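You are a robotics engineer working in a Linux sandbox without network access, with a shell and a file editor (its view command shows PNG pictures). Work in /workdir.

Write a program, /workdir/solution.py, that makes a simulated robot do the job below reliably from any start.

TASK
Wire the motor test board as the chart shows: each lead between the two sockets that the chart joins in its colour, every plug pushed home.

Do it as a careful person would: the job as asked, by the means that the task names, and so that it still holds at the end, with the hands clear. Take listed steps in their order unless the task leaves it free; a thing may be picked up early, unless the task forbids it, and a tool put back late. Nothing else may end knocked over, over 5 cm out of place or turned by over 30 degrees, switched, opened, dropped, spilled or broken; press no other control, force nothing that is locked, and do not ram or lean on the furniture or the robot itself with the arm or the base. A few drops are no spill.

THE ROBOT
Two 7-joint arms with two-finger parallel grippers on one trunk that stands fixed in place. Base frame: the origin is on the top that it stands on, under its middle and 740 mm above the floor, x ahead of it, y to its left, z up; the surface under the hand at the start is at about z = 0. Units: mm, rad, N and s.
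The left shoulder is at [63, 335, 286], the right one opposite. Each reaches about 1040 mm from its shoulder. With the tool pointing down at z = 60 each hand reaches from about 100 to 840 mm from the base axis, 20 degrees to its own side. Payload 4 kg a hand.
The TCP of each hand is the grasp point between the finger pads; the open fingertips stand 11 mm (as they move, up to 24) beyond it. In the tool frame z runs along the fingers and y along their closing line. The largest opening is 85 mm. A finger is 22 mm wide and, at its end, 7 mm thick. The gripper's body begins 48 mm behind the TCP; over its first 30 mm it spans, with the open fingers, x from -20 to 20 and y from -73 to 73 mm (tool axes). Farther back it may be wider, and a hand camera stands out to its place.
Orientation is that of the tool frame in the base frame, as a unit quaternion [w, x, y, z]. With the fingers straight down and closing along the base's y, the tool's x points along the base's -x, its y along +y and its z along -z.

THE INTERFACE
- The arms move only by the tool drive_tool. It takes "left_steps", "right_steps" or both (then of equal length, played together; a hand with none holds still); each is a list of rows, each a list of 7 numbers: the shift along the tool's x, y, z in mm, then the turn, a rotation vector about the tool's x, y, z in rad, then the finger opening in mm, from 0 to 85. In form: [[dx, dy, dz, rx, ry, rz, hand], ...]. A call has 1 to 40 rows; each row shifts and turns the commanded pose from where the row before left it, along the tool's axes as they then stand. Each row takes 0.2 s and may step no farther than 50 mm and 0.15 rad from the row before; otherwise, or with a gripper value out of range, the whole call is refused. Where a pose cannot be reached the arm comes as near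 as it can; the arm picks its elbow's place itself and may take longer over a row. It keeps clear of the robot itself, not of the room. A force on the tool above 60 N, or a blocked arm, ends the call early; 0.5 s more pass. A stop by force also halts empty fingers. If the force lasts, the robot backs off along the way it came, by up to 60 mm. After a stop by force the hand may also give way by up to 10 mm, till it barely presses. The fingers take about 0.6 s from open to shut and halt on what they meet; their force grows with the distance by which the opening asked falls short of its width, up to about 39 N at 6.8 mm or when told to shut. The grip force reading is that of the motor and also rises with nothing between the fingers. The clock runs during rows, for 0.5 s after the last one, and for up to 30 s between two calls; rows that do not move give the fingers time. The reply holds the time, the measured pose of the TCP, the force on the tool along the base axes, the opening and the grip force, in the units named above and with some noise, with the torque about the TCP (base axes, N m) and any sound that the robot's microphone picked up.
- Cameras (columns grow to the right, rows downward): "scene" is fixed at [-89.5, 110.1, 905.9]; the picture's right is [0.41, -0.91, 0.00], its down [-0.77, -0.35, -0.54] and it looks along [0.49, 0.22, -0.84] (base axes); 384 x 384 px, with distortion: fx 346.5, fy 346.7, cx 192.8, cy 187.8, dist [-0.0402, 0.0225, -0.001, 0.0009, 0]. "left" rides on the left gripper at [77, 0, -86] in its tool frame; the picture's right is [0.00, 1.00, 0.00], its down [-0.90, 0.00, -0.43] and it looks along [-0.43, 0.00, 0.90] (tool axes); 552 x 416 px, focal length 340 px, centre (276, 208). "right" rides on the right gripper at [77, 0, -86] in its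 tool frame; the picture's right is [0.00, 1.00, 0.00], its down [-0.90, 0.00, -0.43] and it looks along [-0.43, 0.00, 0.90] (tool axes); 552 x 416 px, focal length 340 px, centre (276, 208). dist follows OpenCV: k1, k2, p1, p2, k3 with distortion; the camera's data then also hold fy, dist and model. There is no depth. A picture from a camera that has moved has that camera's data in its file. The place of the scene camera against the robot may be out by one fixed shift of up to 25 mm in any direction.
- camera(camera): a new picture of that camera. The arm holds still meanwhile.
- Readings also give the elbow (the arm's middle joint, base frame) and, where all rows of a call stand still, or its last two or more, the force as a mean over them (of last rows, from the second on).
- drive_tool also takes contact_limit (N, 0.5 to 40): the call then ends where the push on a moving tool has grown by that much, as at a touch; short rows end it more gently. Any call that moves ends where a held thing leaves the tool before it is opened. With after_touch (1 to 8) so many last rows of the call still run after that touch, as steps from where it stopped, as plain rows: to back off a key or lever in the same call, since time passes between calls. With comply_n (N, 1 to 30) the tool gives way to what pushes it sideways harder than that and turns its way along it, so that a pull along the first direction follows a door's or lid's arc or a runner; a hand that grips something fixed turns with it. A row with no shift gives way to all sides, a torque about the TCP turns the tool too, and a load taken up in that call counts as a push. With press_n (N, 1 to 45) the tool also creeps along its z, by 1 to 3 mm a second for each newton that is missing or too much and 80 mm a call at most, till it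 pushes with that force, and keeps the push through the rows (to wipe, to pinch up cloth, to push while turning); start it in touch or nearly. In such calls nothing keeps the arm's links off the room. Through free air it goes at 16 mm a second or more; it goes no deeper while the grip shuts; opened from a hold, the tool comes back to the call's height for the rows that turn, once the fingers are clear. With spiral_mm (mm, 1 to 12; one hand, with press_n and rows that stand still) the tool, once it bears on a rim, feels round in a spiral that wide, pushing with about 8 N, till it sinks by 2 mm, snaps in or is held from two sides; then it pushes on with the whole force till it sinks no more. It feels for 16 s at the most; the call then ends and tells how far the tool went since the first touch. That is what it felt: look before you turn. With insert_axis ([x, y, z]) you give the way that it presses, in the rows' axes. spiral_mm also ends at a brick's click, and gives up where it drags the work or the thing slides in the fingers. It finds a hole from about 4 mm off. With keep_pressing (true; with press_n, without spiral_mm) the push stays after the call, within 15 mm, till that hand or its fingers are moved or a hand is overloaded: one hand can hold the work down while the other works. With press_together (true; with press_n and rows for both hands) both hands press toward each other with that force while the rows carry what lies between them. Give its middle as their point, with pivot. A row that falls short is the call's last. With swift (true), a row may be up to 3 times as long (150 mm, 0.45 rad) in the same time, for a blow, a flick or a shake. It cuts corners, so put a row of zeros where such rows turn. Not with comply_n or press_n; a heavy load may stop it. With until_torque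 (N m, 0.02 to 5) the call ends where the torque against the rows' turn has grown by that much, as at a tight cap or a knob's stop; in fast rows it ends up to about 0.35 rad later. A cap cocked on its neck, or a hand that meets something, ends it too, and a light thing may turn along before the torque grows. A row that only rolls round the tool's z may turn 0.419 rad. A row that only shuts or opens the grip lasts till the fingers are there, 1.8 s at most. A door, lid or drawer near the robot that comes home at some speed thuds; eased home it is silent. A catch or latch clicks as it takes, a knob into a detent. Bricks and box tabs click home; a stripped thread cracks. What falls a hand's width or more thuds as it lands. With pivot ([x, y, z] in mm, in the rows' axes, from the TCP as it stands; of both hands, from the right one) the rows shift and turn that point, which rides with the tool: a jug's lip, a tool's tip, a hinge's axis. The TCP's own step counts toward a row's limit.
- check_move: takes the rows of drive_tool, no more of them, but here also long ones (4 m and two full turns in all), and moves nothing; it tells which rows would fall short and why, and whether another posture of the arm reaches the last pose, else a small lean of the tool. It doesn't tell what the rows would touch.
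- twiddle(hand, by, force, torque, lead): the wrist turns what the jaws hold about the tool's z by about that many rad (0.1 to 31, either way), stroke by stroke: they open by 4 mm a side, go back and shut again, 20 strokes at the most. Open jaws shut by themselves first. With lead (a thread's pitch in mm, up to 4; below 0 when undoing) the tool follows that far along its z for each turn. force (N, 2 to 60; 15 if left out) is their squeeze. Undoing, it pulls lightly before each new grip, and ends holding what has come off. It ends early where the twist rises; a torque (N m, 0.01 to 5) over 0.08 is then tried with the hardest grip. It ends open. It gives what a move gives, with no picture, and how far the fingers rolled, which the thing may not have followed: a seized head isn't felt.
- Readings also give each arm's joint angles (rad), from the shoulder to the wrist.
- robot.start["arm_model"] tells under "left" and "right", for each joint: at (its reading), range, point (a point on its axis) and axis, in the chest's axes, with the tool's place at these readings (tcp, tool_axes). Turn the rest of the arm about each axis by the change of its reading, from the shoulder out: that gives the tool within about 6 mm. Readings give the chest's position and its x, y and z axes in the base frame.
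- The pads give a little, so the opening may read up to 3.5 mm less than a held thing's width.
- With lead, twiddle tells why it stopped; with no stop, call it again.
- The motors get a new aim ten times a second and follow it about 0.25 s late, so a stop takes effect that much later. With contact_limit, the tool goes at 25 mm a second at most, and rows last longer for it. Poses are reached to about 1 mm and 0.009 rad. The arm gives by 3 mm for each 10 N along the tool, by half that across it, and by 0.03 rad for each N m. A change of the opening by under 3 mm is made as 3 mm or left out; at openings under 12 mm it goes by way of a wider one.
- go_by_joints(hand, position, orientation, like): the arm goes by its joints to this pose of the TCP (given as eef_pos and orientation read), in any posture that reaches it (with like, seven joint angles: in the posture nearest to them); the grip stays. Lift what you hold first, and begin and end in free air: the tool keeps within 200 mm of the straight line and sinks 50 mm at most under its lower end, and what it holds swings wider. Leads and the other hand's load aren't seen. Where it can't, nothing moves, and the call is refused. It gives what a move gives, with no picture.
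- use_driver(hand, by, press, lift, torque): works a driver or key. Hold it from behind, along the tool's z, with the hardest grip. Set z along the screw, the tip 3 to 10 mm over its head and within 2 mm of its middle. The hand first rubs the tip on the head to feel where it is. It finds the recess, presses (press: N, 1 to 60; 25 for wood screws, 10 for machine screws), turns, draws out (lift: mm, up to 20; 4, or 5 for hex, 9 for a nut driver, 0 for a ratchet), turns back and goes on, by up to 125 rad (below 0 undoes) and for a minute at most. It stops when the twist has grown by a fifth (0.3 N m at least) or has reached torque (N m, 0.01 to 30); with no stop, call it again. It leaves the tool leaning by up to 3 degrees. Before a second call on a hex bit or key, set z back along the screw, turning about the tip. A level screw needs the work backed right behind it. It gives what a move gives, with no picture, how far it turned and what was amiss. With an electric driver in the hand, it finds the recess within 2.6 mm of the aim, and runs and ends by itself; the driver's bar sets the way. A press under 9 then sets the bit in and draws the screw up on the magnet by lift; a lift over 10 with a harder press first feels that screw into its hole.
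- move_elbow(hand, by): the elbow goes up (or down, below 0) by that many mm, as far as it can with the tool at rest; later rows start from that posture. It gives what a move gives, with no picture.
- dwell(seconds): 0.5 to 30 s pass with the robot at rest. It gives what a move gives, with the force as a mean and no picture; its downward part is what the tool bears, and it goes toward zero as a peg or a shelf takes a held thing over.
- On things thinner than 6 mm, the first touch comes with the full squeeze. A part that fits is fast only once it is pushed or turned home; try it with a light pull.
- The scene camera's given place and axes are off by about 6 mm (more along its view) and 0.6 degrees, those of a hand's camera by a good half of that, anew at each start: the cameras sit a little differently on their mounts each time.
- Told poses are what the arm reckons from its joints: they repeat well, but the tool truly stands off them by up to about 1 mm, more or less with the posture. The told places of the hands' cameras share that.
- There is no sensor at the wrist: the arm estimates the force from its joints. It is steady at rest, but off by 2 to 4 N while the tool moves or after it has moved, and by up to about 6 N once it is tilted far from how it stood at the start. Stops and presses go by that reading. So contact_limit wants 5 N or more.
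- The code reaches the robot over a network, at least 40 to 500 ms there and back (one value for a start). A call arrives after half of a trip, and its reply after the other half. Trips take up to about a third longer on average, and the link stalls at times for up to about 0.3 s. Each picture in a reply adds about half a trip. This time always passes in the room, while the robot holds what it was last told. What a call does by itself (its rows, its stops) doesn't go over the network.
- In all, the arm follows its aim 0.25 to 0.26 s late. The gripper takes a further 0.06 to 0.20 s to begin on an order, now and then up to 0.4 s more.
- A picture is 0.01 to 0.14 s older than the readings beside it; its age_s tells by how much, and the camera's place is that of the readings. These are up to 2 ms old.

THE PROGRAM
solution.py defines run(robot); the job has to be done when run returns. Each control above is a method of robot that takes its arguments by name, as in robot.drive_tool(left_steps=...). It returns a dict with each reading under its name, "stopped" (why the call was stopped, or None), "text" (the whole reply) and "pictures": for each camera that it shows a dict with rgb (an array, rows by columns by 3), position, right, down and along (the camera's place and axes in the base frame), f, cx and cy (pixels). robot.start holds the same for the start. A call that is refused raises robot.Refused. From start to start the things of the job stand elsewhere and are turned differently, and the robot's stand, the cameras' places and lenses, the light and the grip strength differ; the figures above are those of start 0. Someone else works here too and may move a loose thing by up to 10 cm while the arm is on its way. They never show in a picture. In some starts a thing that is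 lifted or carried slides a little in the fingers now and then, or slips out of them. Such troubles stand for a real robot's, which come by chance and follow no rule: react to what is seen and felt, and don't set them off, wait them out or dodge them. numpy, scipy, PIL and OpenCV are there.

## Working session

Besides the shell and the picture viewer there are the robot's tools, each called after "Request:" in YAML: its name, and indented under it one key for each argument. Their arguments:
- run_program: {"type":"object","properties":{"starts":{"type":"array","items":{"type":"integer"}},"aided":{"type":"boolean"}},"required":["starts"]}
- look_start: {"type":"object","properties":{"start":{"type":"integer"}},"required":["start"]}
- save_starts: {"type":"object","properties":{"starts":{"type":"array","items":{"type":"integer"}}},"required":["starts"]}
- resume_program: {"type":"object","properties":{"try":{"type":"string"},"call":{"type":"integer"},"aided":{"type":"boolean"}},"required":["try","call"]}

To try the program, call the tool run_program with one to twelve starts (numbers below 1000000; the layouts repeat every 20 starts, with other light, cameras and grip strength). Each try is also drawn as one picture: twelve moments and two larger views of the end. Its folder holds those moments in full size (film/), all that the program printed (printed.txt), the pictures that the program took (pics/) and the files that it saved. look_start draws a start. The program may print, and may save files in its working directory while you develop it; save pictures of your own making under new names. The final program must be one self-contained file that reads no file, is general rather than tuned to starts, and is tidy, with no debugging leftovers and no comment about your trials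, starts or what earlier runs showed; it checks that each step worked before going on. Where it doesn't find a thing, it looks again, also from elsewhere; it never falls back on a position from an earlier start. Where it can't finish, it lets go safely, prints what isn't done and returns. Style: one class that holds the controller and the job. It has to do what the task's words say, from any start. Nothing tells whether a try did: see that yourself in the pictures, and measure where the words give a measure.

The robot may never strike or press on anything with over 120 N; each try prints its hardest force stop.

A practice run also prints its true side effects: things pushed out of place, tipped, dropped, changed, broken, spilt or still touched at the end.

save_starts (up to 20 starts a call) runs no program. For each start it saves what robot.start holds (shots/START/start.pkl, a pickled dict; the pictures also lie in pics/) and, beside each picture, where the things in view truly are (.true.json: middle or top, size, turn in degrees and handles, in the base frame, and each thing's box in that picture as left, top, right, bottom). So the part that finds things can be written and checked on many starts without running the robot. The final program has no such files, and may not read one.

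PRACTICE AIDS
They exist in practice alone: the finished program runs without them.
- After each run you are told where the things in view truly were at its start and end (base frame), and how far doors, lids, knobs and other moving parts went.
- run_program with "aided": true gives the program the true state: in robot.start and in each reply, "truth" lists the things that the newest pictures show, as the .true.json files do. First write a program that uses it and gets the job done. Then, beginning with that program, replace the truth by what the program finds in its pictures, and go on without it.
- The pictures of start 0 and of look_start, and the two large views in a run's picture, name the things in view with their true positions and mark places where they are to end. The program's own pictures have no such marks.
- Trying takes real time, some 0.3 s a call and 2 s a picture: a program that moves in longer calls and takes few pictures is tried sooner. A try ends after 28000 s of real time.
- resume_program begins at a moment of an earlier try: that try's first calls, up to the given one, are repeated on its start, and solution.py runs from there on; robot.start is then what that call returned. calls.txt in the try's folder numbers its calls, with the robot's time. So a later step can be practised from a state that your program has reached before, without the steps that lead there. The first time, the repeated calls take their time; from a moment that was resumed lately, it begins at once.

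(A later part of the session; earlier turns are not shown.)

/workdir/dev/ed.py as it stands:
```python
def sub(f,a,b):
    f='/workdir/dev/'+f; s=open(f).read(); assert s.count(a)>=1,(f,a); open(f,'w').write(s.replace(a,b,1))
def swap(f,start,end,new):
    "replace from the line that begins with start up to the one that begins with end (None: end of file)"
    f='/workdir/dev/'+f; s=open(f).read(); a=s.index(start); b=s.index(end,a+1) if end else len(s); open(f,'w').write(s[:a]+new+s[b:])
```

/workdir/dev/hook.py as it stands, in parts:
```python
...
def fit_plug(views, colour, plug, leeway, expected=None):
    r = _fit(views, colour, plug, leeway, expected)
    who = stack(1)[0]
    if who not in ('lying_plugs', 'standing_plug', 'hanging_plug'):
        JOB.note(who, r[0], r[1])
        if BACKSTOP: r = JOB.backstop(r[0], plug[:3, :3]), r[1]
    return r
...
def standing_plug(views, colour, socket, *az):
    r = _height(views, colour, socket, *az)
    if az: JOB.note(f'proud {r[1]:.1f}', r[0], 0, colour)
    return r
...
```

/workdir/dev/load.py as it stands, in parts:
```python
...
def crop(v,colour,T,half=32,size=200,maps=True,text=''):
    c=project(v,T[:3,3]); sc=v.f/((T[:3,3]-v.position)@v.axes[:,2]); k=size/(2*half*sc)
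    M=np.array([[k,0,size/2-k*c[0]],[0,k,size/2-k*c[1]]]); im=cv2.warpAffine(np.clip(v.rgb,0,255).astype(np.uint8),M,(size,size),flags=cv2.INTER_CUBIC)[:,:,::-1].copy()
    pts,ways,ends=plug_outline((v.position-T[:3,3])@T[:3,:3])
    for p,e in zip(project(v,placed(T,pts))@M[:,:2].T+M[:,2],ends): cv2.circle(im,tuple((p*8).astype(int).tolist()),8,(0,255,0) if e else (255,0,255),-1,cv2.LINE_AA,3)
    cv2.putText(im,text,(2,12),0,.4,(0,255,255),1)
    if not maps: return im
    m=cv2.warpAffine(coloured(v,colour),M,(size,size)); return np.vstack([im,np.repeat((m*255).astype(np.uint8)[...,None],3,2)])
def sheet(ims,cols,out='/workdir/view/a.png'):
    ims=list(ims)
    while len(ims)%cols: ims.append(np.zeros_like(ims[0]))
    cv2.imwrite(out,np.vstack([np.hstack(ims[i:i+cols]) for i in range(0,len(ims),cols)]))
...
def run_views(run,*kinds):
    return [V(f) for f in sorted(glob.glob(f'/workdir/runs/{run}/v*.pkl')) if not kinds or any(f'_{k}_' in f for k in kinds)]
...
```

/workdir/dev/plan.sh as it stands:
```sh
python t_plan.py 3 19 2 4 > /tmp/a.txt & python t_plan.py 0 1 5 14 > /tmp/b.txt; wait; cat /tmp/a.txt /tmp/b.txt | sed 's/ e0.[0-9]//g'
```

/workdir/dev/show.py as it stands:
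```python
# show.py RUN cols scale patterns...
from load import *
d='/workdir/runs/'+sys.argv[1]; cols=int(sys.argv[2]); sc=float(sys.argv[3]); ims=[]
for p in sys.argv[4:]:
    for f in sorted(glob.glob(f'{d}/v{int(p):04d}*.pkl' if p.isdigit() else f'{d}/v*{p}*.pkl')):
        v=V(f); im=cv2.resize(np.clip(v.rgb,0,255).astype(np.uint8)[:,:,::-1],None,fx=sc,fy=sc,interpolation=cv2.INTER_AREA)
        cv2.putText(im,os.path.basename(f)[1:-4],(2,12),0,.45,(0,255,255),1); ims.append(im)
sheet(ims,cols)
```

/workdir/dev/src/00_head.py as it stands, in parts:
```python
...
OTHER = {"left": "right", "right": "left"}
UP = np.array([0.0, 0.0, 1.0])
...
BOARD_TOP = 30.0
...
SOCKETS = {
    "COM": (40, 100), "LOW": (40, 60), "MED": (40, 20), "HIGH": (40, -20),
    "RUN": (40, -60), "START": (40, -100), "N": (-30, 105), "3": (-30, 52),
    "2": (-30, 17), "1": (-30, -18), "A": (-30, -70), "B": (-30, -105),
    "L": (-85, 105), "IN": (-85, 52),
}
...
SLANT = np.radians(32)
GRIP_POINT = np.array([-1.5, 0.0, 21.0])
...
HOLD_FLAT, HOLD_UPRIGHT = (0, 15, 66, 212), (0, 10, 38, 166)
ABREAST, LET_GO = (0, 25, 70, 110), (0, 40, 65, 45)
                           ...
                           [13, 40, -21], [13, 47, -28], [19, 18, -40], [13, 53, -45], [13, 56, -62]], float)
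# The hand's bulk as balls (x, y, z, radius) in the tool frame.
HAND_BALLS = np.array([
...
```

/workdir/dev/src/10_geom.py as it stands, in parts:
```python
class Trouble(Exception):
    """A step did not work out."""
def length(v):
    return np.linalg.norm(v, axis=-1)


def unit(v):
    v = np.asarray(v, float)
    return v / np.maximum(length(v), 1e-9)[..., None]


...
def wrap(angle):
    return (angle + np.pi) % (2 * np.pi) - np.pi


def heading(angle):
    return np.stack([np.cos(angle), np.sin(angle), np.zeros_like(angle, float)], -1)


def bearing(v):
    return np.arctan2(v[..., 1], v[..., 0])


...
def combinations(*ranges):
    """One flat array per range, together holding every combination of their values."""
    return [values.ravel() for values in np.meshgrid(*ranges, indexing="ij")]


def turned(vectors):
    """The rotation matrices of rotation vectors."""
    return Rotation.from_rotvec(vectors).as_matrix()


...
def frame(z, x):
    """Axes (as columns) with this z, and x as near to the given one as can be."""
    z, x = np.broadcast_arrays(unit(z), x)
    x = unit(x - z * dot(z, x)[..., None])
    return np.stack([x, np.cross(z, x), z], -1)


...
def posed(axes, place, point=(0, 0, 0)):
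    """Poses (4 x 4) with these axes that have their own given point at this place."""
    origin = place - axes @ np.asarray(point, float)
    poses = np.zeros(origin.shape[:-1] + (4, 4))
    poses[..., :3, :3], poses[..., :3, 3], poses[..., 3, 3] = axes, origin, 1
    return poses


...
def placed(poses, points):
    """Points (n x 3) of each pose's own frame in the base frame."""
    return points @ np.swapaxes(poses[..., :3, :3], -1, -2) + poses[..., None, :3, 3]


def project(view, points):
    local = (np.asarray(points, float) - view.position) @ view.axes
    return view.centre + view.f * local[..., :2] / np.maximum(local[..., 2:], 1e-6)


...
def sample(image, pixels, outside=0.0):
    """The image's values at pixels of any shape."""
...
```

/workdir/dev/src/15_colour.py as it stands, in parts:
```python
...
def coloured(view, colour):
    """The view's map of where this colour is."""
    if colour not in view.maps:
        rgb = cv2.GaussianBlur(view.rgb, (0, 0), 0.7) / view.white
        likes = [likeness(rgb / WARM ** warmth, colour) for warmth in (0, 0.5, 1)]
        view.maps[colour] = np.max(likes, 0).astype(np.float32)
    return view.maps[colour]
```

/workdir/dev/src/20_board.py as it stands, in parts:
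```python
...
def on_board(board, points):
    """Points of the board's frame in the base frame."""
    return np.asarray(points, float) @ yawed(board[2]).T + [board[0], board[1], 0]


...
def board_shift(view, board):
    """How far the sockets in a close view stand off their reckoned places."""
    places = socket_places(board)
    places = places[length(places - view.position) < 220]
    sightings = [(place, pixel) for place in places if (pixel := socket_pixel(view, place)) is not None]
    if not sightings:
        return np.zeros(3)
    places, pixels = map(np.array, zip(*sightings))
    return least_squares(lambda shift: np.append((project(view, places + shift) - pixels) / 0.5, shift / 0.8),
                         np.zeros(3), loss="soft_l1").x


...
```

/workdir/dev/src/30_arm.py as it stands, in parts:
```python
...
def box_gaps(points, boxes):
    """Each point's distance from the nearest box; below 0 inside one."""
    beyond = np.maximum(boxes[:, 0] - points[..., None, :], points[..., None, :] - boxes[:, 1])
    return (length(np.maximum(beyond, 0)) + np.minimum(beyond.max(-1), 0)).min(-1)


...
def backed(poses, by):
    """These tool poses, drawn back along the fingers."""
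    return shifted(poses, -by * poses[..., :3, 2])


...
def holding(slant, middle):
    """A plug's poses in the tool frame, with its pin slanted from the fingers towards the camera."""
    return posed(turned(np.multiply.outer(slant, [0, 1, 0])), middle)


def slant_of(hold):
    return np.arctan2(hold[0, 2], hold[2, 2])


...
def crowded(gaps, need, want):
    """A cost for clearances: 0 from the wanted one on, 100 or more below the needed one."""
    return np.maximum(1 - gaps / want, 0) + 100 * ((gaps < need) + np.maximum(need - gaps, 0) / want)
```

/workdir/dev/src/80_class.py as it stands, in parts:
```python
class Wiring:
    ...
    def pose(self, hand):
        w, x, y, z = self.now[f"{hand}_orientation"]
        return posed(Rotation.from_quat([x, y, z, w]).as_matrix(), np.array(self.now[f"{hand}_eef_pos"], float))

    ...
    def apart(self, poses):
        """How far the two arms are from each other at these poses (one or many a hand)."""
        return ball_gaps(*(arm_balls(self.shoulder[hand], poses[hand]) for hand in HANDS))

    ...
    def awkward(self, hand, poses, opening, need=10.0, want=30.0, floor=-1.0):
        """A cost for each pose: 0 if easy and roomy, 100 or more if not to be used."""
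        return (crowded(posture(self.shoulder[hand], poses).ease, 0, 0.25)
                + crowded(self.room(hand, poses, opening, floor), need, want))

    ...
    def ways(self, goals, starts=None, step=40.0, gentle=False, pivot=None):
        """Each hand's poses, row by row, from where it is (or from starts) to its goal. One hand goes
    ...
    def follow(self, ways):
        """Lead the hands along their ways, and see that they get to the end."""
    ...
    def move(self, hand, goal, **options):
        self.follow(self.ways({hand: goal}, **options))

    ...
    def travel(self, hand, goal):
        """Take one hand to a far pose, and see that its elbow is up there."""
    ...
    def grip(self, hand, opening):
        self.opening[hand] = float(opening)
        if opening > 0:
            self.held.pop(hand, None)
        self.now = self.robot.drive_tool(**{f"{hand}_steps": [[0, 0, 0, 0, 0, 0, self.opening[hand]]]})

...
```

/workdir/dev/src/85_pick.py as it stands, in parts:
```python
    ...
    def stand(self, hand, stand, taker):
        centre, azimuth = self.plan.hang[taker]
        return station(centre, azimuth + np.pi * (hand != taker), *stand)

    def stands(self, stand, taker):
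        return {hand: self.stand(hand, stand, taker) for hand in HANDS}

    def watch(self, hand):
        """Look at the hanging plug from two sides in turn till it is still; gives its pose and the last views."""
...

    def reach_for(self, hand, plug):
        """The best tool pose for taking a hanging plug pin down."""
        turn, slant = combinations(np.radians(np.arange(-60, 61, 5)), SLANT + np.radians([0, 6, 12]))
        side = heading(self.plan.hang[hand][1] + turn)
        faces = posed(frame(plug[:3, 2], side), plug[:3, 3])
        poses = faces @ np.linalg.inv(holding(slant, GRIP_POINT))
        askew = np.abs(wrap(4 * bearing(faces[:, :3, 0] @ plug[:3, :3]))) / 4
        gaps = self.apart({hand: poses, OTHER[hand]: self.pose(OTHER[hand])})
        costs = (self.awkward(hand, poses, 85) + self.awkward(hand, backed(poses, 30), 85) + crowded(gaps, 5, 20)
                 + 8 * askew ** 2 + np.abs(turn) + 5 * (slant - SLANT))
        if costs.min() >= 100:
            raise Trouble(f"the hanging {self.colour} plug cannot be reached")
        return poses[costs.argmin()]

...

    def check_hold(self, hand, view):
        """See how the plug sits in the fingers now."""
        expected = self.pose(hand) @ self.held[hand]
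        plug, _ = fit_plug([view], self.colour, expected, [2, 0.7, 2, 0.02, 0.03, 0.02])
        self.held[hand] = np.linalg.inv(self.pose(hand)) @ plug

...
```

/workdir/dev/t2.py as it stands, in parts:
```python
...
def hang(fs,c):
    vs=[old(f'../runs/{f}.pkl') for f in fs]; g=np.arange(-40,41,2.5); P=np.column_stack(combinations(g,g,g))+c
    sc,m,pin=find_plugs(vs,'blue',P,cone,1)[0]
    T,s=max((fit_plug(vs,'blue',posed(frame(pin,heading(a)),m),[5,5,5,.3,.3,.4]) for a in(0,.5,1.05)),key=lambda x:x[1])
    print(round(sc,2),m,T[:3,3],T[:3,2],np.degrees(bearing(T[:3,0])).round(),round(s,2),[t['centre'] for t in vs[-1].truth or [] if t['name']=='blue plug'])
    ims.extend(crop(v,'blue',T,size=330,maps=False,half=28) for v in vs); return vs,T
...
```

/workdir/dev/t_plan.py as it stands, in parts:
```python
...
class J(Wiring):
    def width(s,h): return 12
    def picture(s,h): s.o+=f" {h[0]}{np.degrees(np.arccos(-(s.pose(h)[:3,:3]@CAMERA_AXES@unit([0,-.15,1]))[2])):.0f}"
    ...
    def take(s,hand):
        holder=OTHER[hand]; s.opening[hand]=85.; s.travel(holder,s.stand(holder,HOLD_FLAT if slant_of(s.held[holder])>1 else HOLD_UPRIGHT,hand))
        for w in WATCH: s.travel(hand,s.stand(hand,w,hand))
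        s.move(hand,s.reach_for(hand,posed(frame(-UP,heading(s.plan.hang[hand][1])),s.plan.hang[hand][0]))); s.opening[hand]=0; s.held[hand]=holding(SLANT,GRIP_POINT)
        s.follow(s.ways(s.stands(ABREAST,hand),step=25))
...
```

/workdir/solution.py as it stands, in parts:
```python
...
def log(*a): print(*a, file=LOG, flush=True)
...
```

```bash
cd /workdir/dev; for r in 3 1 15 16; do echo "#### $r"; python brief.py 014_start$r; done
```

```text
#### 3

== 24 red [] 26JOINTS 34JOINTS
== 44 red [right] h(2,2/1) h(2,3/1) t(1,3/1) t(1,3/1) c(1,2/1) H[-2.5 -0.3 21.3] 32.7
== 60 red [right, left]
== 64 red [left] h(6,1/6) h(2,6/6) h(1,7/6) h(1,7/6) t(1,6/6) t(6,5/6) !! TROUBLE the fingers missed the hanging red plug
== 80 red [left] h(4,7/7) h(1,7/7) t(1,8/7) t(13,7/6) !! TROUBLE the fingers missed the hanging red plug
== 92 red [left] h(10,6/9) h(2,6/7) t(2,6/7) t(8,5/7) !! TROUBLE the fingers missed the hanging red plug
== 104 red [left] h(20,5/10) h(6,5/7) h(2,7/7) h(0,6/6) t(0,7/6) t(9,6/7) !! TROUBLE the fingers missed the hanging red plug
== 120 red [left] h(14,6/10) h(1,5/6) h(0,8/7) t(1,8/7) t(18,8/4) !! TROUBLE the fingers missed the hanging red plug
#### 1

== 23 red []
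== 42 red [right] h(1,2/2) h(1,3/2) t(1,3/2) t(1,2/2) c(0,2/2) H[-1.4 0.1 21.7] 32.8
== 57 red [right, left]
== 60 red [left] h(1,8/7) h(1,7/7) t(1,7/7) t(0,7/7) c(0,7/7) H[-0.7 0.5 20.7] 31.9
== 74 red [left, right]
== 77 red [right] h(2,30/30) h(1,30/30) t(1,30/30) t(1,30/30) c(1,30/30) H[-0.4 0.3 21. ] 32.4
== 92 red [right, left] c(1,1/0) H[-0.4 0. 20.4] 31.6 c(1,0/0) H[-1.8 0.3 22.5] 32.5 c(1,0/1) H[-0.8 -0.2 21.2] 32.0 touch SPIRAL ~snap P26 p-1.3(2,0/0)
== 106 red [left] c(1,1/1) H[-1.9 0.4 22.6] 33.0 c(1,0/1) H[-1.9 0.2 23. ] 32.9 P26 ~snap p-0.9(1,0/1)
== 119 red [] HIGH:-1.2 3:-2.7 184
== 126 yellow []
== 134 yellow [left] h(0,1/0) h(0,1/0) t(0,1/0) t(0,1/0) c(0,1/0) H[-2. 0.5 20.9] 32.5
== 148 yellow [left, right]
== 152 yellow [right] h(3,1/2) h(5,1/1) t(2,1/2) t(1,2/2) c(1,2/1) H[-2.6 0.6 23.8] 32.5
== 165 yellow [right, left] c(2,1/2) H[-2. 1.2 21.3] 32.8 c(1,17/17) H[-2.6 0.5 24. ] 32.0 c(1,1/1) H[-2.2 0.6 21.4] 33.3 SPIRAL P26 ~snap p-0.4(1,0/0)
== 179 yellow [left] c(1,17/17) H[-2.3 0.3 24.3] 31.7 c(2,0/0) H[-2.8 0.3 24.4] 32.3 touch P26 ~snap p-0.1(1,0/1)
== 192 yellow [] HIGH:-1.8 3:-2.6 MED:-1.7 2:-2.1 318
== 199 purple []
== 208 purple [left] H[-0.9 0.7 19.9] 32.1
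== 222 purple [left, right]
== 226 purple [right] H[-5.9 0.3 27.8] 31.1
== 239 purple [right, left] H[-1.5 1.1 20.6] 32.4 H[-5.4 0.1 27.8] 31.0 H[-2. 0.4 21. ] 32.1 touch P26 ~snap
== 252 purple [left] H[-5.6 0. 27.9] 30.7 H[-6.2 0.2 28.4] 30.3 P26 ~snap
== 265 purple [] HIGH:-2.5 3:-2.5 MED:-1.6 2:-1.7 RUN:-0.6 B:-0.1 469
== 272 white []
== 281 white [right] h(2,25/1) h(2,25/1) t(1,7/1) t(2,6/1) c(2,6/1) H[-1.5 -0. 21.6] 33.1
== 295 white [right, left]
== 299 white [left] h(9,10/1) h(1,1/2) h(1,3/2) h(1,1/2) t(1,1/2) t(1,1/1) c(1,1/1) H[-3.8 0.4 22.6] 31.6
== 316 white [left, right] c(2,1/6) H[-1.7 -0.3 21.9] 33.3 c(1,0/1) H[-3.7 0.5 22.6] 31.8 c(1,1/2) H[-3.4 0.5 22.2] 32.2 P26 ~snap p-0.1(0,0/0)
== 329 white [left] c(1,2/6) H[-2.1 -0.2 22.1] 33.9 c(1,0/4) H[-2. -0.2 22. ] 33.9 SPIRAL P26 ~snap p0.3(0,0/1)
== 343 white [] HIGH:-2.7 3:-2.9 MED:-1.7 2:-1.8 B:-1.1 LOW:-2.0 1:-2.0 427
== 350 green [] !! TROUBLE no green plug is seen within reach
== 350 green [] !! TROUBLE no green plug is seen within reach
== 360 green [] !! TROUBLE no green plug is seen within reach
== 370 green [] 372JOINTS 379JOINTS !! TROUBLE no green plug is seen within reach
== 382 green [] !! TROUBLE no green plug is seen within reach
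#### 15

== 25 red [] 33JOINTS
== 45 red [right] h(1,1/1) h(1,1/1) t(1,1/1) t(1,2/1) c(1,2/2) H[-1.1 0.2 20.8] 32.2
== 60 red [right, left]
== 64 red [left] h(4,5/6) h(1,6/6) h(1,6/6) t(1,6/6) t(1,6/6) c(2,6/6) H[-2.7 0.2 22.2] 31.4
== 79 red [left, right] c(1,0/1) H[-1.3 0.1 21.4] 31.9 c(1,0/0) H[-2.6 0.4 21.7] 31.4 c(1,0/1) H[-2.6 0.8 21.9] 31.3 P26 ~snap p-0.3(1,0/0)
== 92 red [left] c(1,0/1) H[-1.5 0.1 20.9] 32.2 c(1,0/0) H[-1.5 -0.1 21.4] 32.5 touch P26 ~snap p-1.1(1,0/1)
== 105 red [] HIGH:-0.1 3:-0.3 158
== 113 yellow []
== 121 yellow [left] h(1,3/2) h(1,2/2) t(1,3/2) t(1,2/2) c(1,2/2) H[-2.3 -0.3 22.3] 32.7
== 136 yellow [left, right]
== 140 yellow [right] h(6,0/2) h(3,3/2) h(0,1/2) h(1,1/2) t(1,1/2) t(1,2/1) c(3,1/2) H[-3.1 -0.3 24. ] 31.6
== 157 yellow [right, left] c(2,1/1) H[-2.6 -0.9 23.1] 32.9 c(3,17/18) H[-2.8 0.2 24.1] 32.0 c(2,1/1) H[-2.2 0. 23.3] 33.4 P26 ~snap p-0.4(1,0/1)
== 170 yellow [left] c(3,17/18) H[-2.7 -0.1 23.3] 32.5 c(3,0/1) H[-1.9 0. 23.4] 32.9 touch SPIRAL P26 ~snap p-0.4(1,0/1)
== 184 yellow [] HIGH:-0.1 3:0.1 MED:-0.3 2:-0.4 283
== 192 purple []
== 201 purple [right] H[-1. -0. 20.5] 31.7
== 219 purple [right, left]
== 223 purple [left] H[-2.7 -0.2 22.7] 32.5
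== 238 purple [left, right] H[-0.7 0.3 20.5] 32.2 H[-3.3 -0.7 23.3] 33.0 H[-2.7 -0.2 23.5] 33.3 P26 ~snap
== 251 purple [left] H[-0.8 0.2 20.6] 32.4 H[-0.2 -0.7 20.6] 32.9 P26 ~snap
== 264 purple [] HIGH:-0.3 3:0.1 MED:-0.9 2:-0.4 439
== 272 purple [] !! TROUBLE the purple plug is not where it was seen
== 275 purple [] !! TROUBLE the fingers missed the purple plug
== 294 purple [] 313STOP ~pop !! TROUBLE a plug has slipped from the fingers
== 314 purple [] touch !! TROUBLE the fingers missed the purple plug
== 332 purple [] touch !! TROUBLE the fingers missed the purple plug
#### 16
 15SHORT 16SHORT 17JOINTS
== 26 red [] 28JOINTS 36JOINTS
== 46 red [left] h(1,2/2) h(1,2/2) t(1,3/2) t(1,3/2) c(1,2/2) H[-2.2 0. 21.8] 32.0
== 61 red [left, right]
== 65 red [right] h(9,8/1) h(1,1/1) h(2,2/1) t(2,2/1) t(7,0/2) c(1,1/1) H[-5.8 -0.6 24.5] 29.6
== 80 red [right, left] c(1,0/1) H[-2.4 0.5 21.7] 32.2 c(1,14/15) H[-6.5 -0.6 24.5] 29.4 c(1,0/1) H[-2.2 0.7 21.8] 32.1 SPIRAL P26 ~snap p-0.9(1,0/0)
== 94 red [left] c(0,15/15) H[-6.8 -0.2 25.2] 29.7 c(1,1/1) H[-6.7 0.3 25.4] 29.7 P26 ~snap p-0.3(1,0/0) 108JOINTS
== 108 red [] HIGH:-1.1 3:-1.8 185
== 114 yellow []
== 123 yellow [right] h(1,2/1) h(1,2/1) t(1,2/1) t(2,3/1) c(1,3/2) H[-2.1 -0.7 22.1] 31.6
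== 138 yellow [right, left]
== 141 yellow [left] h(1,2/1) h(2,2/1) t(1,2/1) t(2,2/1) c(1,2/1) H[-2. 0.4 22.8] 31.7
== 157 yellow [left, right]
== 160 yellow [right] h(4,24/29) h(1,28/29) h(1,28/29) t(0,28/29) t(1,28/29) c(1,28/29) H[-1. -0.6 19.9] 32.0
== 177 yellow [right, left] c(2,0/0) H[-3.1 -0.6 23. ] 31.6 c(1,17/16) H[-2. -0.2 20.3] 31.6 c(2,0/0) H[-3.2 -0.5 23.4] 31.8 touch P26 ~snap p-0.1(1,0/1)
== 191 yellow [left] c(1,16/16) H[-1.7 -0.4 19.9] 31.3 193SHORT 194JOINTS c(1,0/2) H[-1.1 0.5 20.5] 31.5 touch SPIRAL ~snap P26 p-0.4(1,0/0)
== 207 yellow [] HIGH:-1.8 3:-1.8 MED:-1.0 2:-1.3 358
== 213 purple []
== 222 purple [right] H[-0.7 -0.5 21.2] 31.6
== 236 purple [right, left]
== 240 purple [left] H[-9.2 0.4 24.5] 31.5 ok=False
== 255 purple [left, right]
== 258 purple [left] H[-1.1 0. 20.4] 32.1
== 275 purple [left, right] 276STOP !! TROUBLE a plug has slipped from the fingers
== 277 purple [right] H[-1.3 -0.3 20.4] 32.3
== 292 purple [right, left] H[-1.3 0.7 20.8] 32.6 H[-1. -0.4 20.5] 31.1 H[-0.6 -1.3 20. ] 30.5 touch SPIRAL P26 ~snap
== 306 purple [right] H[-1.6 0.9 20.4] 33.0 H[-1.8 0.3 21.3] 33.1 P26 ~snap
== 318 purple [] HIGH:-1.5 3:-2.8 MED:-1.5 2:-1.2 B:-0.9 534
== 325 purple [] ~pop H[-0.6 0.9 21.3] 32.4
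== 332 purple [right] 333STOP ~thud !! TROUBLE a plug has slipped from the fingers
== 334 purple [] HIGH:-0.5 3:-1.2 MED:-1.4 2:-0.1 455
== 340 purple [] !! TROUBLE no purple plug is seen within reach
== 349 purple [] 359JOINTS !! TROUBLE no purple plug is seen within reach
== 360 purple [] !! TROUBLE no purple plug is seen within reach
```

```bash
cd /workdir/dev; export OMP_NUM_THREADS=1; awk '$1>=64 && $1<=80 || /^   /&&f' /workdir/runs/014_start3/log.txt | cut -c1-210 | head -5; sed -n '/^== 64/,/^== 80/p' /workdir/runs/014_start3/log.txt | cut -c1-200 | tail -14; python show.py 014_start3 3 0.75 73 75 77 87 89 131; ls /workdir/runs/014_start3 | grep take
```

```text
64 t=144  hand_over<<module> r=4 | [ 402.  -226.2  293.4] F[ 1.8 -0.1  0.3] w84.8
65 t=146  travel<watch r=3 | [ 428.8 -211.9  296.2] F[ 0.3 -0.5  0.3] w84.8
66 pic v0066_watch_r
67 t=148  travel<watch r=5 | [ 373.9 -213.8  297.4] F[ 0.8 -2.2  1.3] w84.8
68 pic v0068_watch_r
   hang [ -0.4 -10.8  -0.6] sup0.00 at [ 401.3 -140.2  209.4] pin [ -0.2  -6.8 -56.9] ERR [ 0.3 -0.6  0.4] tilt 7/6
73 t=155  travel<watch r=5 | [ 429.8 -213.3  296.2] F[-0.4  0.4 -0.1] w84.8
74 pic v0074_watch_r
   hang [ -0.4 -10.8  -0.7] sup0.00 at [ 401.3 -140.2  209.3] pin [ -0.3  -7.1 -56.9] ERR [ 0.3 -0.6  0.3] tilt 7/6
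75 t=157  take<<module> r=3 | [ 400.4 -162.9  256.2] F[0.1 0.  0. ] w84.8
76 pic v0076_take_r
   take sup0.65 at [ 401.3 -140.2  209.2] pin [ -0.5  -6.5 -56.9] ERR [ 0.3 -0.5  0.2] tilt 6/6
77 t=159  take<<module> r=4 | [ 401.1 -150.3  227.4] F[ 0.3 -0.2  0.9] w84.8
78 pic v0078_take_r
   take sup0.45 at [ 401.4 -128.8  207.5] pin [ -0.3  -5.4 -57. ] ERR [ 0.4 -5.1  3.5] tilt 5/6
79 t=161  grip<take r=1 | [ 401.2 -150.5  226.8] F[ 0.2 -0.1  0.9] w0.0
80 t=162  grip<take r=1 | [ 401.3 -150.6  226.7] F[ 0.3 -0.2  0.9] w85.3
!! TROUBLE the fingers missed the hanging red plug
== 80 advance red held=['left'] plugged=[]
v0055_take_l.pkl
v0057_take_l.pkl
v0059_take_l.pkl
v0076_take_r.pkl
v0078_take_r.pkl
v0088_take_r.pkl
v0090_take_r.pkl
v0100_take_r.pkl
v0102_take_r.pkl
v0116_take_r.pkl
v0118_take_r.pkl
v0130_take_r.pkl
v0132_take_r.pklTraceback (most recent call last):
  File "/workdir/dev/show.py", line 8, in <module>
    sheet(ims,cols)
    ~~~~~^^^^^^^^^^
  File "/workdir/dev/load.py", line 57, in sheet
    cv2.imwrite(out,np.vstack([np.hstack(ims[i:i+cols]) for i in range(0,len(ims),cols)]))
                    ~~~~~~~~~^^^^^^^^^^^^^^^^^^^^^^^^^^^^^^^^^^^^^^^^^^^^^^^^^^^^^^^^^^^^
    return _nx.concatenate(arrs, 0, dtype=dtype, casting=casting)
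           ~~~~~~~~~~~~~~~^^^^^^^^^^^^^^^^^^^^^^^^^^^^^^^^^^^^^^^
ValueError: need at least one array to concatenate
```

```bash
cd /workdir/dev; export OMP_NUM_THREADS=1; python show.py 014_start3 3 0.75 74 76 78 88 90 132; grep -n "^6[0-4] " /workdir/runs/014_start3/log.txt | cut -c1-200
```

```text
69:60 t=138  take<<module> l=5 r=5 | [401.   20.5 321.1] F[ 0.6 -0.2 -0.5] w12.0 | [ 401.8 -119.2  320. ] F[ 1.2 -0.4  1.6] w12.0
71:61 t=140  carry<hand_over l=3 r=3 | [402.1 -60.  319.1] F[ 0.7  1.1 -1.2] w12.0 | [ 401.4 -199.9  319.8] F[-0.6  0.2  0. ] w12.0
72:62 t=141  hand_over<<module> r=3 l=3 | [402. -91. 376.] F[-0.3  0.9 -2.1] w12.0 | [ 402.1 -194.1  254.9] F[-0.7 -0.1  1.9] w12.0
73:63 t=143  grip<hand_over r=1 | [ 402.1 -193.8  254.6] F[-0.3 -0.6  1.4] w84.8
74:64 t=144  hand_over<<module> r=4 | [ 402.  -226.2  293.4] F[ 1.8 -0.1  0.3] w84.8
```

View /workdir/view/a.png

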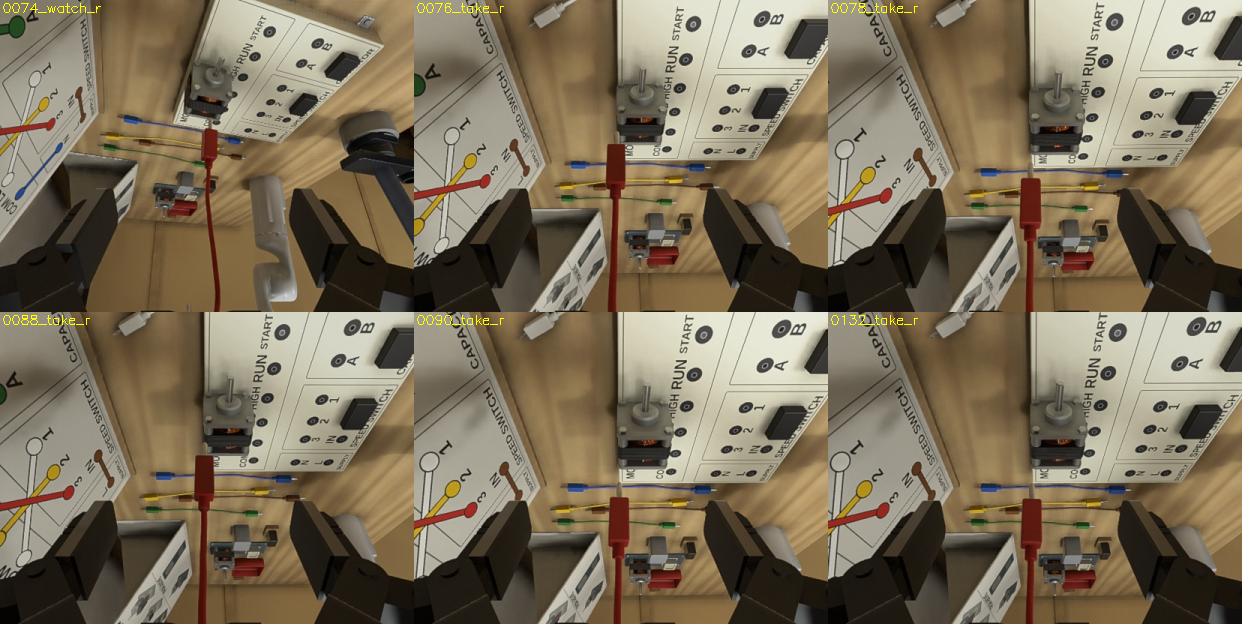

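```bash
cd /workdir/dev; export OMP_NUM_THREADS=1; cat > t_cab.py <<'E'
from load import *
import re
for run in sys.argv[1:]:
    vs=run_views(run,'watch','take'); L=open(f'/workdir/runs/{run}/log.txt').read()
    for i in range(2,len(vs)-2):
        if 'watch' in vs[i-1].name and 'take' in vs[i].name and 'take' in vs[i+1].name:
            a,b,c,d,e=vs[i-2:i+3]
            m=re.search(r'v%04d_take_.\n   take sup\S+ at \[(.*?)\] pin \[(.*?)\]'%c.call,L)
            m2=re.search(r'v%04d_take_.\n   take sup\S+ at \[(.*?)\] pin \[(.*?)\]'%d.call,L)
            P=np.array(m.group(1).split(),float); pin=unit(np.array(m.group(2).split(),float)); P2=np.array(m2.group(1).split(),float)
            T=d.pose[d.hand]; out=unit(T[:3,0]*[1,1,0]); side=np.cross(UP,out); o=''
            for hgt in (50,80,100,115):
                u,w=combinations(np.arange(-45,46,1.),np.arange(-45,46,1.)); pts=P+hgt*UP+np.outer(u,out)+np.outer(w,side)
                sc=np.min([sample(coloured(v,c.colour),project(v,pts)) for v in (a,b)],0)
                k=sc>max(.3,sc.max()*.8); o+=f' ({u[k].mean():3.0f},{w[k].mean():3.0f})' if k.any() else ' (  -    )'
            flat=slant_of(next(iter(c.held.values())))>1
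            print(run[9:],c.call,c.colour[:3],'1st' if flat else '2nd',f'tilt to {np.degrees(pin@out):3.0f} side {np.degrees(pin@side):3.0f} lean {np.degrees(-T[:3,2]@out/np.sinc(np.arcsin(-T[:3,2]@out)/np.pi)):.0f}',o,f'push {(P-P2)@out:.0f}', 'hold', e.held[e.hand][[0,2],3].round() if e.hand in e.held else None)
E
python t_cab.py 014_start1 014_start15 014_start16 014_start3 013_start0 2>&1 | cut -c1-150
```

```text
1 52 red 1st tilt to  -3 side   0 lean 35  ( -1, -0) ( -2,  0) ( -5, -1) (  -    ) push -0 hold [-1. 21.]
1 69 red 2nd tilt to  -7 side   0 lean 39  (  3,  0) (  6,  1) (  9, -0) ( 10, -1) push -1 hold [-1. 20.]
1 87 red 2nd tilt to -28 side   1 lean 62  ( 15, -1) ( 13, -1) ( 12,  0) (  4, -2) push -1 hold [-1. 21.]
1 143 yel 1st tilt to  -1 side   0 lean 33  ( -2, -0) ( -3, -1) ( -3,  1) ( -4,  3) push -0 hold [-2. 20.]
1 160 yel 2nd tilt to   1 side   0 lean 31  ( -1,  2) (  6,  1) (  8, -2) (  9, -3) push 1 hold [-2. 23.]
1 217 pur 1st tilt to  -3 side   1 lean 34  ( -1, -1) ( -3, -1) ( -4,  1) (  -    ) push -1 hold [-1. 20.]
1 234 pur 2nd tilt to   4 side  -0 lean 28  ( 13, -1) (  6,  2) (  9, -1) ( 10, -2) push 8 hold [-9. 24.]
1 290 whi 1st tilt to  -7 side   1 lean 39  ( -9,  3) ( -2, -9) ( -4, -6) ( -5,-15) push -1 hold [-2. 20.]
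1 311 whi 2nd tilt to  -0 side  -1 lean 32  ( -3,  0) (  4,  0) ( 13, -2) ( 10, -2) push 3 hold [-4. 21.]
15 55 red 1st tilt to  -1 side   0 lean 34  ( -1, -0) ( -3, -0) (  -    ) (  -    ) push -1 hold [-1. 20.]
15 74 red 2nd tilt to  -6 side  -0 lean 38  ( 14, -3) (  6,  1) ( 10,  0) ( 10, -1) push 0 hold [-2. 22.]
15 131 yel 1st tilt to  -2 side   1 lean 35  ( -1, -1) ( -3, -1) ( -3,  1) ( -4,  2) push -0 hold [-2. 21.]
15 152 yel 2nd tilt to   1 side  -1 lean 31  ( -2,  1) (  5,  0) (  9, -2) ( 10, -3) push 5 hold [-5. 24.]
15 214 pur 1st tilt to  -2 side   1 lean 34  ( -0, -0) ( -2, -1) ( -3,  1) (  -    ) push -0 hold [-0. 19.]
15 233 pur 2nd tilt to   2 side  -1 lean 31  ( -2,  1) (  5, -0) (  8, -3) (  8, -4) push 1 hold [-2. 22.]
16 56 red 1st tilt to  -3 side   0 lean 34  ( -0,  0) ( -2,  0) ( -3, -1) ( -4, -2) push -0 hold [-2. 21.]
16 75 red 2nd tilt to   1 side   0 lean 30  ( -1, -0) (  6, -0) (  9, -0) (  6, -0) push 4 hold [-4. 24.]
16 133 yel 1st tilt to  -2 side   0 lean 34  ( -0, -0) (  7, -8) ( -4,  2) ( -4,  3) push -1 hold [-1. 20.]
16 152 yel 2nd tilt to  -1 side  -1 lean 33  ( -1,  1) (  5,  0) (  8, -2) (  9, -3) push -0 hold [-1. 21.]
16 172 yel 2nd tilt to -27 side  -4 lean 60  ( 14,  2) ( 12,  2) ( 11,  4) (  9,  5) push -1 hold [-1. 19.]
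16 231 pur 1st tilt to  -2 side   1 lean 34  ( -1, -0) ( -3, -1) ( -3,  1) ( -3,  3) push -1 hold [-0. 21.]
16 250 pur 2nd tilt to   4 side  -2 lean 28  ( -2,  2) (  5,  0) (  8, -2) ( 10, -3) push 6 hold [-8. 24.]
16 270 pur 2nd tilt to   0 side  -1 lean 32  ( -1,  1) (  6,  0) (  9, -2) ( 10, -3) push -1 hold [-0. 19.]
16 287 pur 2nd tilt to -31 side   8 lean 65  ( 17, -4) ( 14, -2) ( 14, -0) ( 13,  1) push -0 hold [-1. 20.]
3 55 red 1st tilt to  -3 side   0 lean 35  ( -0,  0) ( -2,  0) ( -3,  0) ( -1,  3) push 0 hold [-2. 21.]
3 76 red 2nd tilt to   7 side  -0 lean 25  (-30, 10) (  5,  0) (  9, -1) (  9, -2) push 11 hold None
3 88 red 2nd tilt to   8 side  -0 lean 24  (-30, 10) (  5,  0) (  8, -1) (  9, -2) push 6 hold None
3 100 red 2nd tilt to   6 side  -0 lean 25  (-29,  9) (  6,  0) (  9, -1) ( 10, -2) push 9 hold None
3 116 red 2nd tilt to   7 side  -0 lean 25  (-30, 10) (  6,  1) (  9, -1) ( 10, -2) push 9 hold None
0 53 red 1st tilt to  -7 side   1 lean 38  ( -1,  0) ( -3,  0) ( -4, -0) (  -    ) push 5 hold [-4. 26.]
0 72 red 2nd tilt to   1 side  -0 lean 31  ( -3,  0) (  5, -0) (  9,  1) ( 11,  2) push 6 hold [-6. 27.]
0 121 yel 1st tilt to  -4 side   1 lean 36  ( -0, -1) ( -2, -1) ( -3,  2) (  -    ) push 3 hold [-2. 20.]
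0 138 yel 2nd tilt to  -8 side  -0 lean 39  (  2,  1) (  6, -0) (  9, -3) ( 10, -4) push 4 hold [-4. 24.]
0 167 yel 2nd tilt to -22 side  -1 lean 55  ( 13, -0) ( 13,  1) ( 14,  3) ( 12,  4) push 2 hold [-2. 20.]
0 233 pur 1st tilt to  -1 side  -0 lean 33  ( -0, -1) ( -1, -1) ( -2,  1) (  -    ) push 1 hold [-1. 22.]
0 254 pur 2nd tilt to   4 side  -1 lean 28  (  1,  1) (  8,  0) ( 10, -2) ( 10, -3) push 6 hold [-6. 27.]
0 276 pur 2nd tilt to  -0 side  -1 lean 33  (  9,  3) ( 14,  2) ( 16, -1) ( 15, -2) push 1 hold [-1. 25.]
0 339 whi 1st tilt to  -5 side   2 lean 37  ( -9, -1) ( -1,-11) ( -3, -4) (-17,-13) push -0 hold [-0. 20.]
0 362 whi 2nd tilt to  -1 side  -1 lean 33  ( -3, -0) (  4,  0) ( 10, -1) (  9, -2) push 1 hold [-2. 21.]
0 415 gre 1st tilt to   1 side  -0 lean 32  (  2, -1) ( 19, -6) (  0,  0) ( -1, -1) push 0 hold [-1. 21.]
0 436 gre 2nd tilt to  -2 side   1 lean 34  ( -0, -1) (  7, -0) (  9,  1) (  8,  1) push 3 hold [-3. 23.]
0 487 blu 1st tilt to  -5 side   1 lean 37  (  0, -1) ( -2,  0) ( -2,  2) (  -    ) push 3 hold [-2. 20.]
0 506 blu 2nd tilt to  -0 side  -0 lean 32  ( -2,  0) (  4,  1) (  8, -0) (  9, -2) push 2 hold [-4. 23.]
0 563 bro 1st tilt to  -1 side  -0 lean 33  ( 13, -3) ( 22, -7) ( -2,  0) ( -3, -0) push 1 hold [-1. 20.]
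0 582 bro 2nd tilt to  -1 side   0 lean 32  ( -1, -1) (  6, -1) (  9,  1) (  9,  1) push 2 hold [-3. 22.]
```

```bash
cd /workdir/dev; export OMP_NUM_THREADS=1; python - <<'E'
from ed import *
swap('src/85_pick.py','    def reach_for(','    def check_hold(','''    def reach_for(self, hand, plug, bulge):
        """The best tool pose for taking a hanging plug pin down, whose cable bulges this far towards the hand."""
        turn, slant, roll = combinations(np.radians(np.arange(-60, 61, 5)), SLANT + np.radians([0, 2, 4, 6, 8]),
                                         np.radians([0, -14, 14]))
        azimuth = self.plan.hang[hand][1]
        faces = posed(frame(plug[:3, 2], heading(azimuth + turn)), plug[:3, 3])
        poses = faces @ posed(turned(np.outer(roll, [1, 0, 0])), 0) @ np.linalg.inv(holding(slant, GRIP_POINT))
        askew = np.abs(wrap(4 * bearing(faces[:, :3, 0] @ plug[:3, :3]))) / 4
        cable = plug[:3, 3] + bulge * heading(azimuth) + np.outer(np.arange(90, 140, 4), UP)
        brushing = np.maximum(2 - box_gaps(placed(np.linalg.inv(poses), cable), HAND_BACK).min(1), 0)
        gaps = self.apart({hand: poses, OTHER[hand]: self.pose(OTHER[hand])})
        costs = (self.awkward(hand, poses, 85) + self.awkward(hand, backed(poses, 30), 85) + crowded(gaps, 5, 20)
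                 + 8 * askew ** 2 + np.abs(turn) + 7 * (slant - SLANT) + 5 * np.abs(roll) + brushing / 3)
        if costs.min() >= 100:
            raise Trouble(f"the hanging {self.colour} plug cannot be reached")
        return poses[costs.argmin()]

    def close_in(self, hand, bulge):
        """Bring the open fingers round the hanging plug without pushing it away; gives its pose."""
        for extra in (0, 8, 16):
            plug, views = self.watch(hand)
            self.move(hand, backed(self.reach_for(hand, plug, bulge + extra), 30), step=25)
            plug, _ = fit_plug([*views, self.picture(hand)], self.colour, plug, [3, 3, 3, 0.15, 0.15, 0.2])
            self.move(hand, self.reach_for(hand, plug, bulge + extra), step=10)
            seen, _ = fit_plug([self.picture(hand)], self.colour, plug, [3, 3, 3, 0.03, 0.03, 0.1])
            if length(seen[:3, 3] - plug[:3, 3]) < 6:
                return seen
        raise Trouble(f"the hanging {self.colour} plug swings away")

    def take(self, hand):
        """Take the plug that hangs from the other hand, pin down."""
        holder = OTHER[hand]
        self.opening[hand] = 85.0
        flat = slant_of(self.held[holder]) > 1
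        self.travel(holder, self.stand(holder, HOLD_FLAT if flat else HOLD_UPRIGHT, hand))
        plug = self.close_in(hand, 0 if flat else 10)
        self.grip(hand, 0)
        if not 10 < self.width(hand) < 13.5:
            self.grip(hand, 85)
            raise Trouble(f"the fingers missed the hanging {self.colour} plug")
        hold = np.linalg.inv(self.pose(hand)) @ plug
        self.held[hand] = holding(slant_of(hold), hold[:3, 3] * [1, 0, 1])
        self.check_hold(hand, self.picture(hand))
        self.follow(self.ways(self.stands(ABREAST, hand), step=25))

''')
sub('src/00_head.py','''# The hand's bulk as balls''','''# The box on the back of the hand, which a held plug's cable has to pass.
HAND_BACK = np.array([[[-55, -18, -117], [55, 18, -81]]], float)
# The hand's bulk as balls''')
sub('t_plan.py',"s.plan.hang[hand][0])))","s.plan.hang[hand][0]),10))")
E
python show.py 014_start15 3 0.9 266 268 269 270 271 2>&1 | tail -1;  ls /workdir/runs/014_start15 | grep -E "listcomp|inspect"
```

```text
v0107_inspect_r.pkl
v0110_inspect_r.pkl
v0113_inspect_l.pkl
v0186_inspect_r.pkl
v0189_inspect_r.pkl
v0192_inspect_l.pkl
v0266_inspect_r.pkl
v0269_inspect_r.pkl
v0272_inspect_l.pkl
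```

View /workdir/view/a.png

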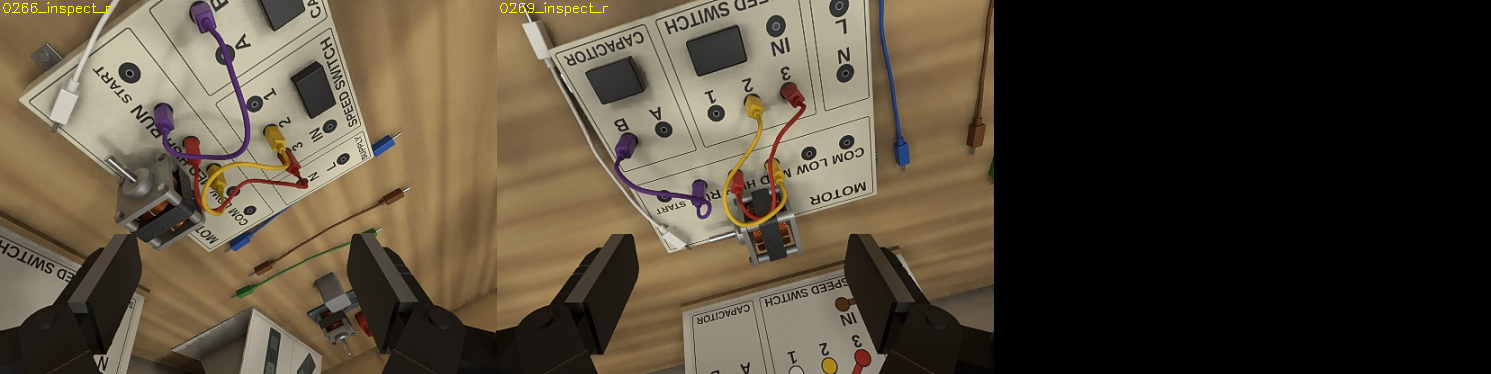

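```bash
cd /workdir/dev; export OMP_NUM_THREADS=1; python brief.py 013_start3 | grep -A1 "yellow \[.*P[0-9]" | cut -c1-260; cat > t_ins.py <<'E'
from load import *
CH=dict(blue=['COM','N'],white=['LOW','1'],yellow=['MED','2'],red=['HIGH','3'],purple=['RUN','B'],green=['START','A'],brown=['L','IN'])
COL={s:c for c,ss in CH.items() for s in ss}
def groups(*runs):
    for run in runs:
        vs=run_views(run,'inspect')
        for i in range(0,len(vs)-2,3): yield run,vs[i:i+3]
if __name__=='__main__':
  ims=[]
  for run,vs in groups(*sys.argv[1:]):
    if len(vs[0].plugged)<6: continue
    for s in ('HIGH','3','2','B'):
        p=on_board(vs[0].board,[*SOCKETS[s],BOARD_TOP]); T,h=standing_plug(vs,COL[s],p)
        for v in vs:
            H=T.copy(); H[:3,3]=p+UP*14
            im=crop(v,COL[s],H,half=30,size=130,maps=False,text=f'{s} {h:.1f}'); ims.append(im)
    print(run,[ (board_shift(v,v.board)) for v in vs])
  sheet(ims,12)
E
sed -i 's/length(places - view.position) < 220/length(places - view.position) < 220 + 200 * (view.position[2] > 230)/' src/20_board.py; python t_ins.py 014_start1 014_start15 014_start16
```

```text
== 227 yellow [right, left] c(5,0/3) Bp H[-1.2 -0.4 19.8] 33.1 P22 p2.2(1,0/2) P32 ~snap p0.3(1,0/2)
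== 240 yellow [left] c(3,1/1) H[-4.2 0.5 23.5] 31.2 touch touch SPIRAL ~snap P22 p-0.7(1,0/1)
== 256 purple []
014_start1 [array([-0.66,  0.03, -0.22]), array([-0.55, -0.24,  0.03]), array([ 0.99,  0.08, -0.14])]
014_start1 [array([-0.62, -0.17, -0.29]), array([-0.86, -0.22, -0.25]), array([ 1.1 ,  0.04, -0.03])]
014_start15 [array([ 0.46,  0.58, -0.02]), array([ 0.35,  0.18, -0.08]), array([-0.45,  0.23,  0.01])]
014_start16 [array([-0.15,  0.26, -0.29]), array([-0.48,  0.67, -0.04]), array([-0.11,  0.5 ,  0.02])]
```

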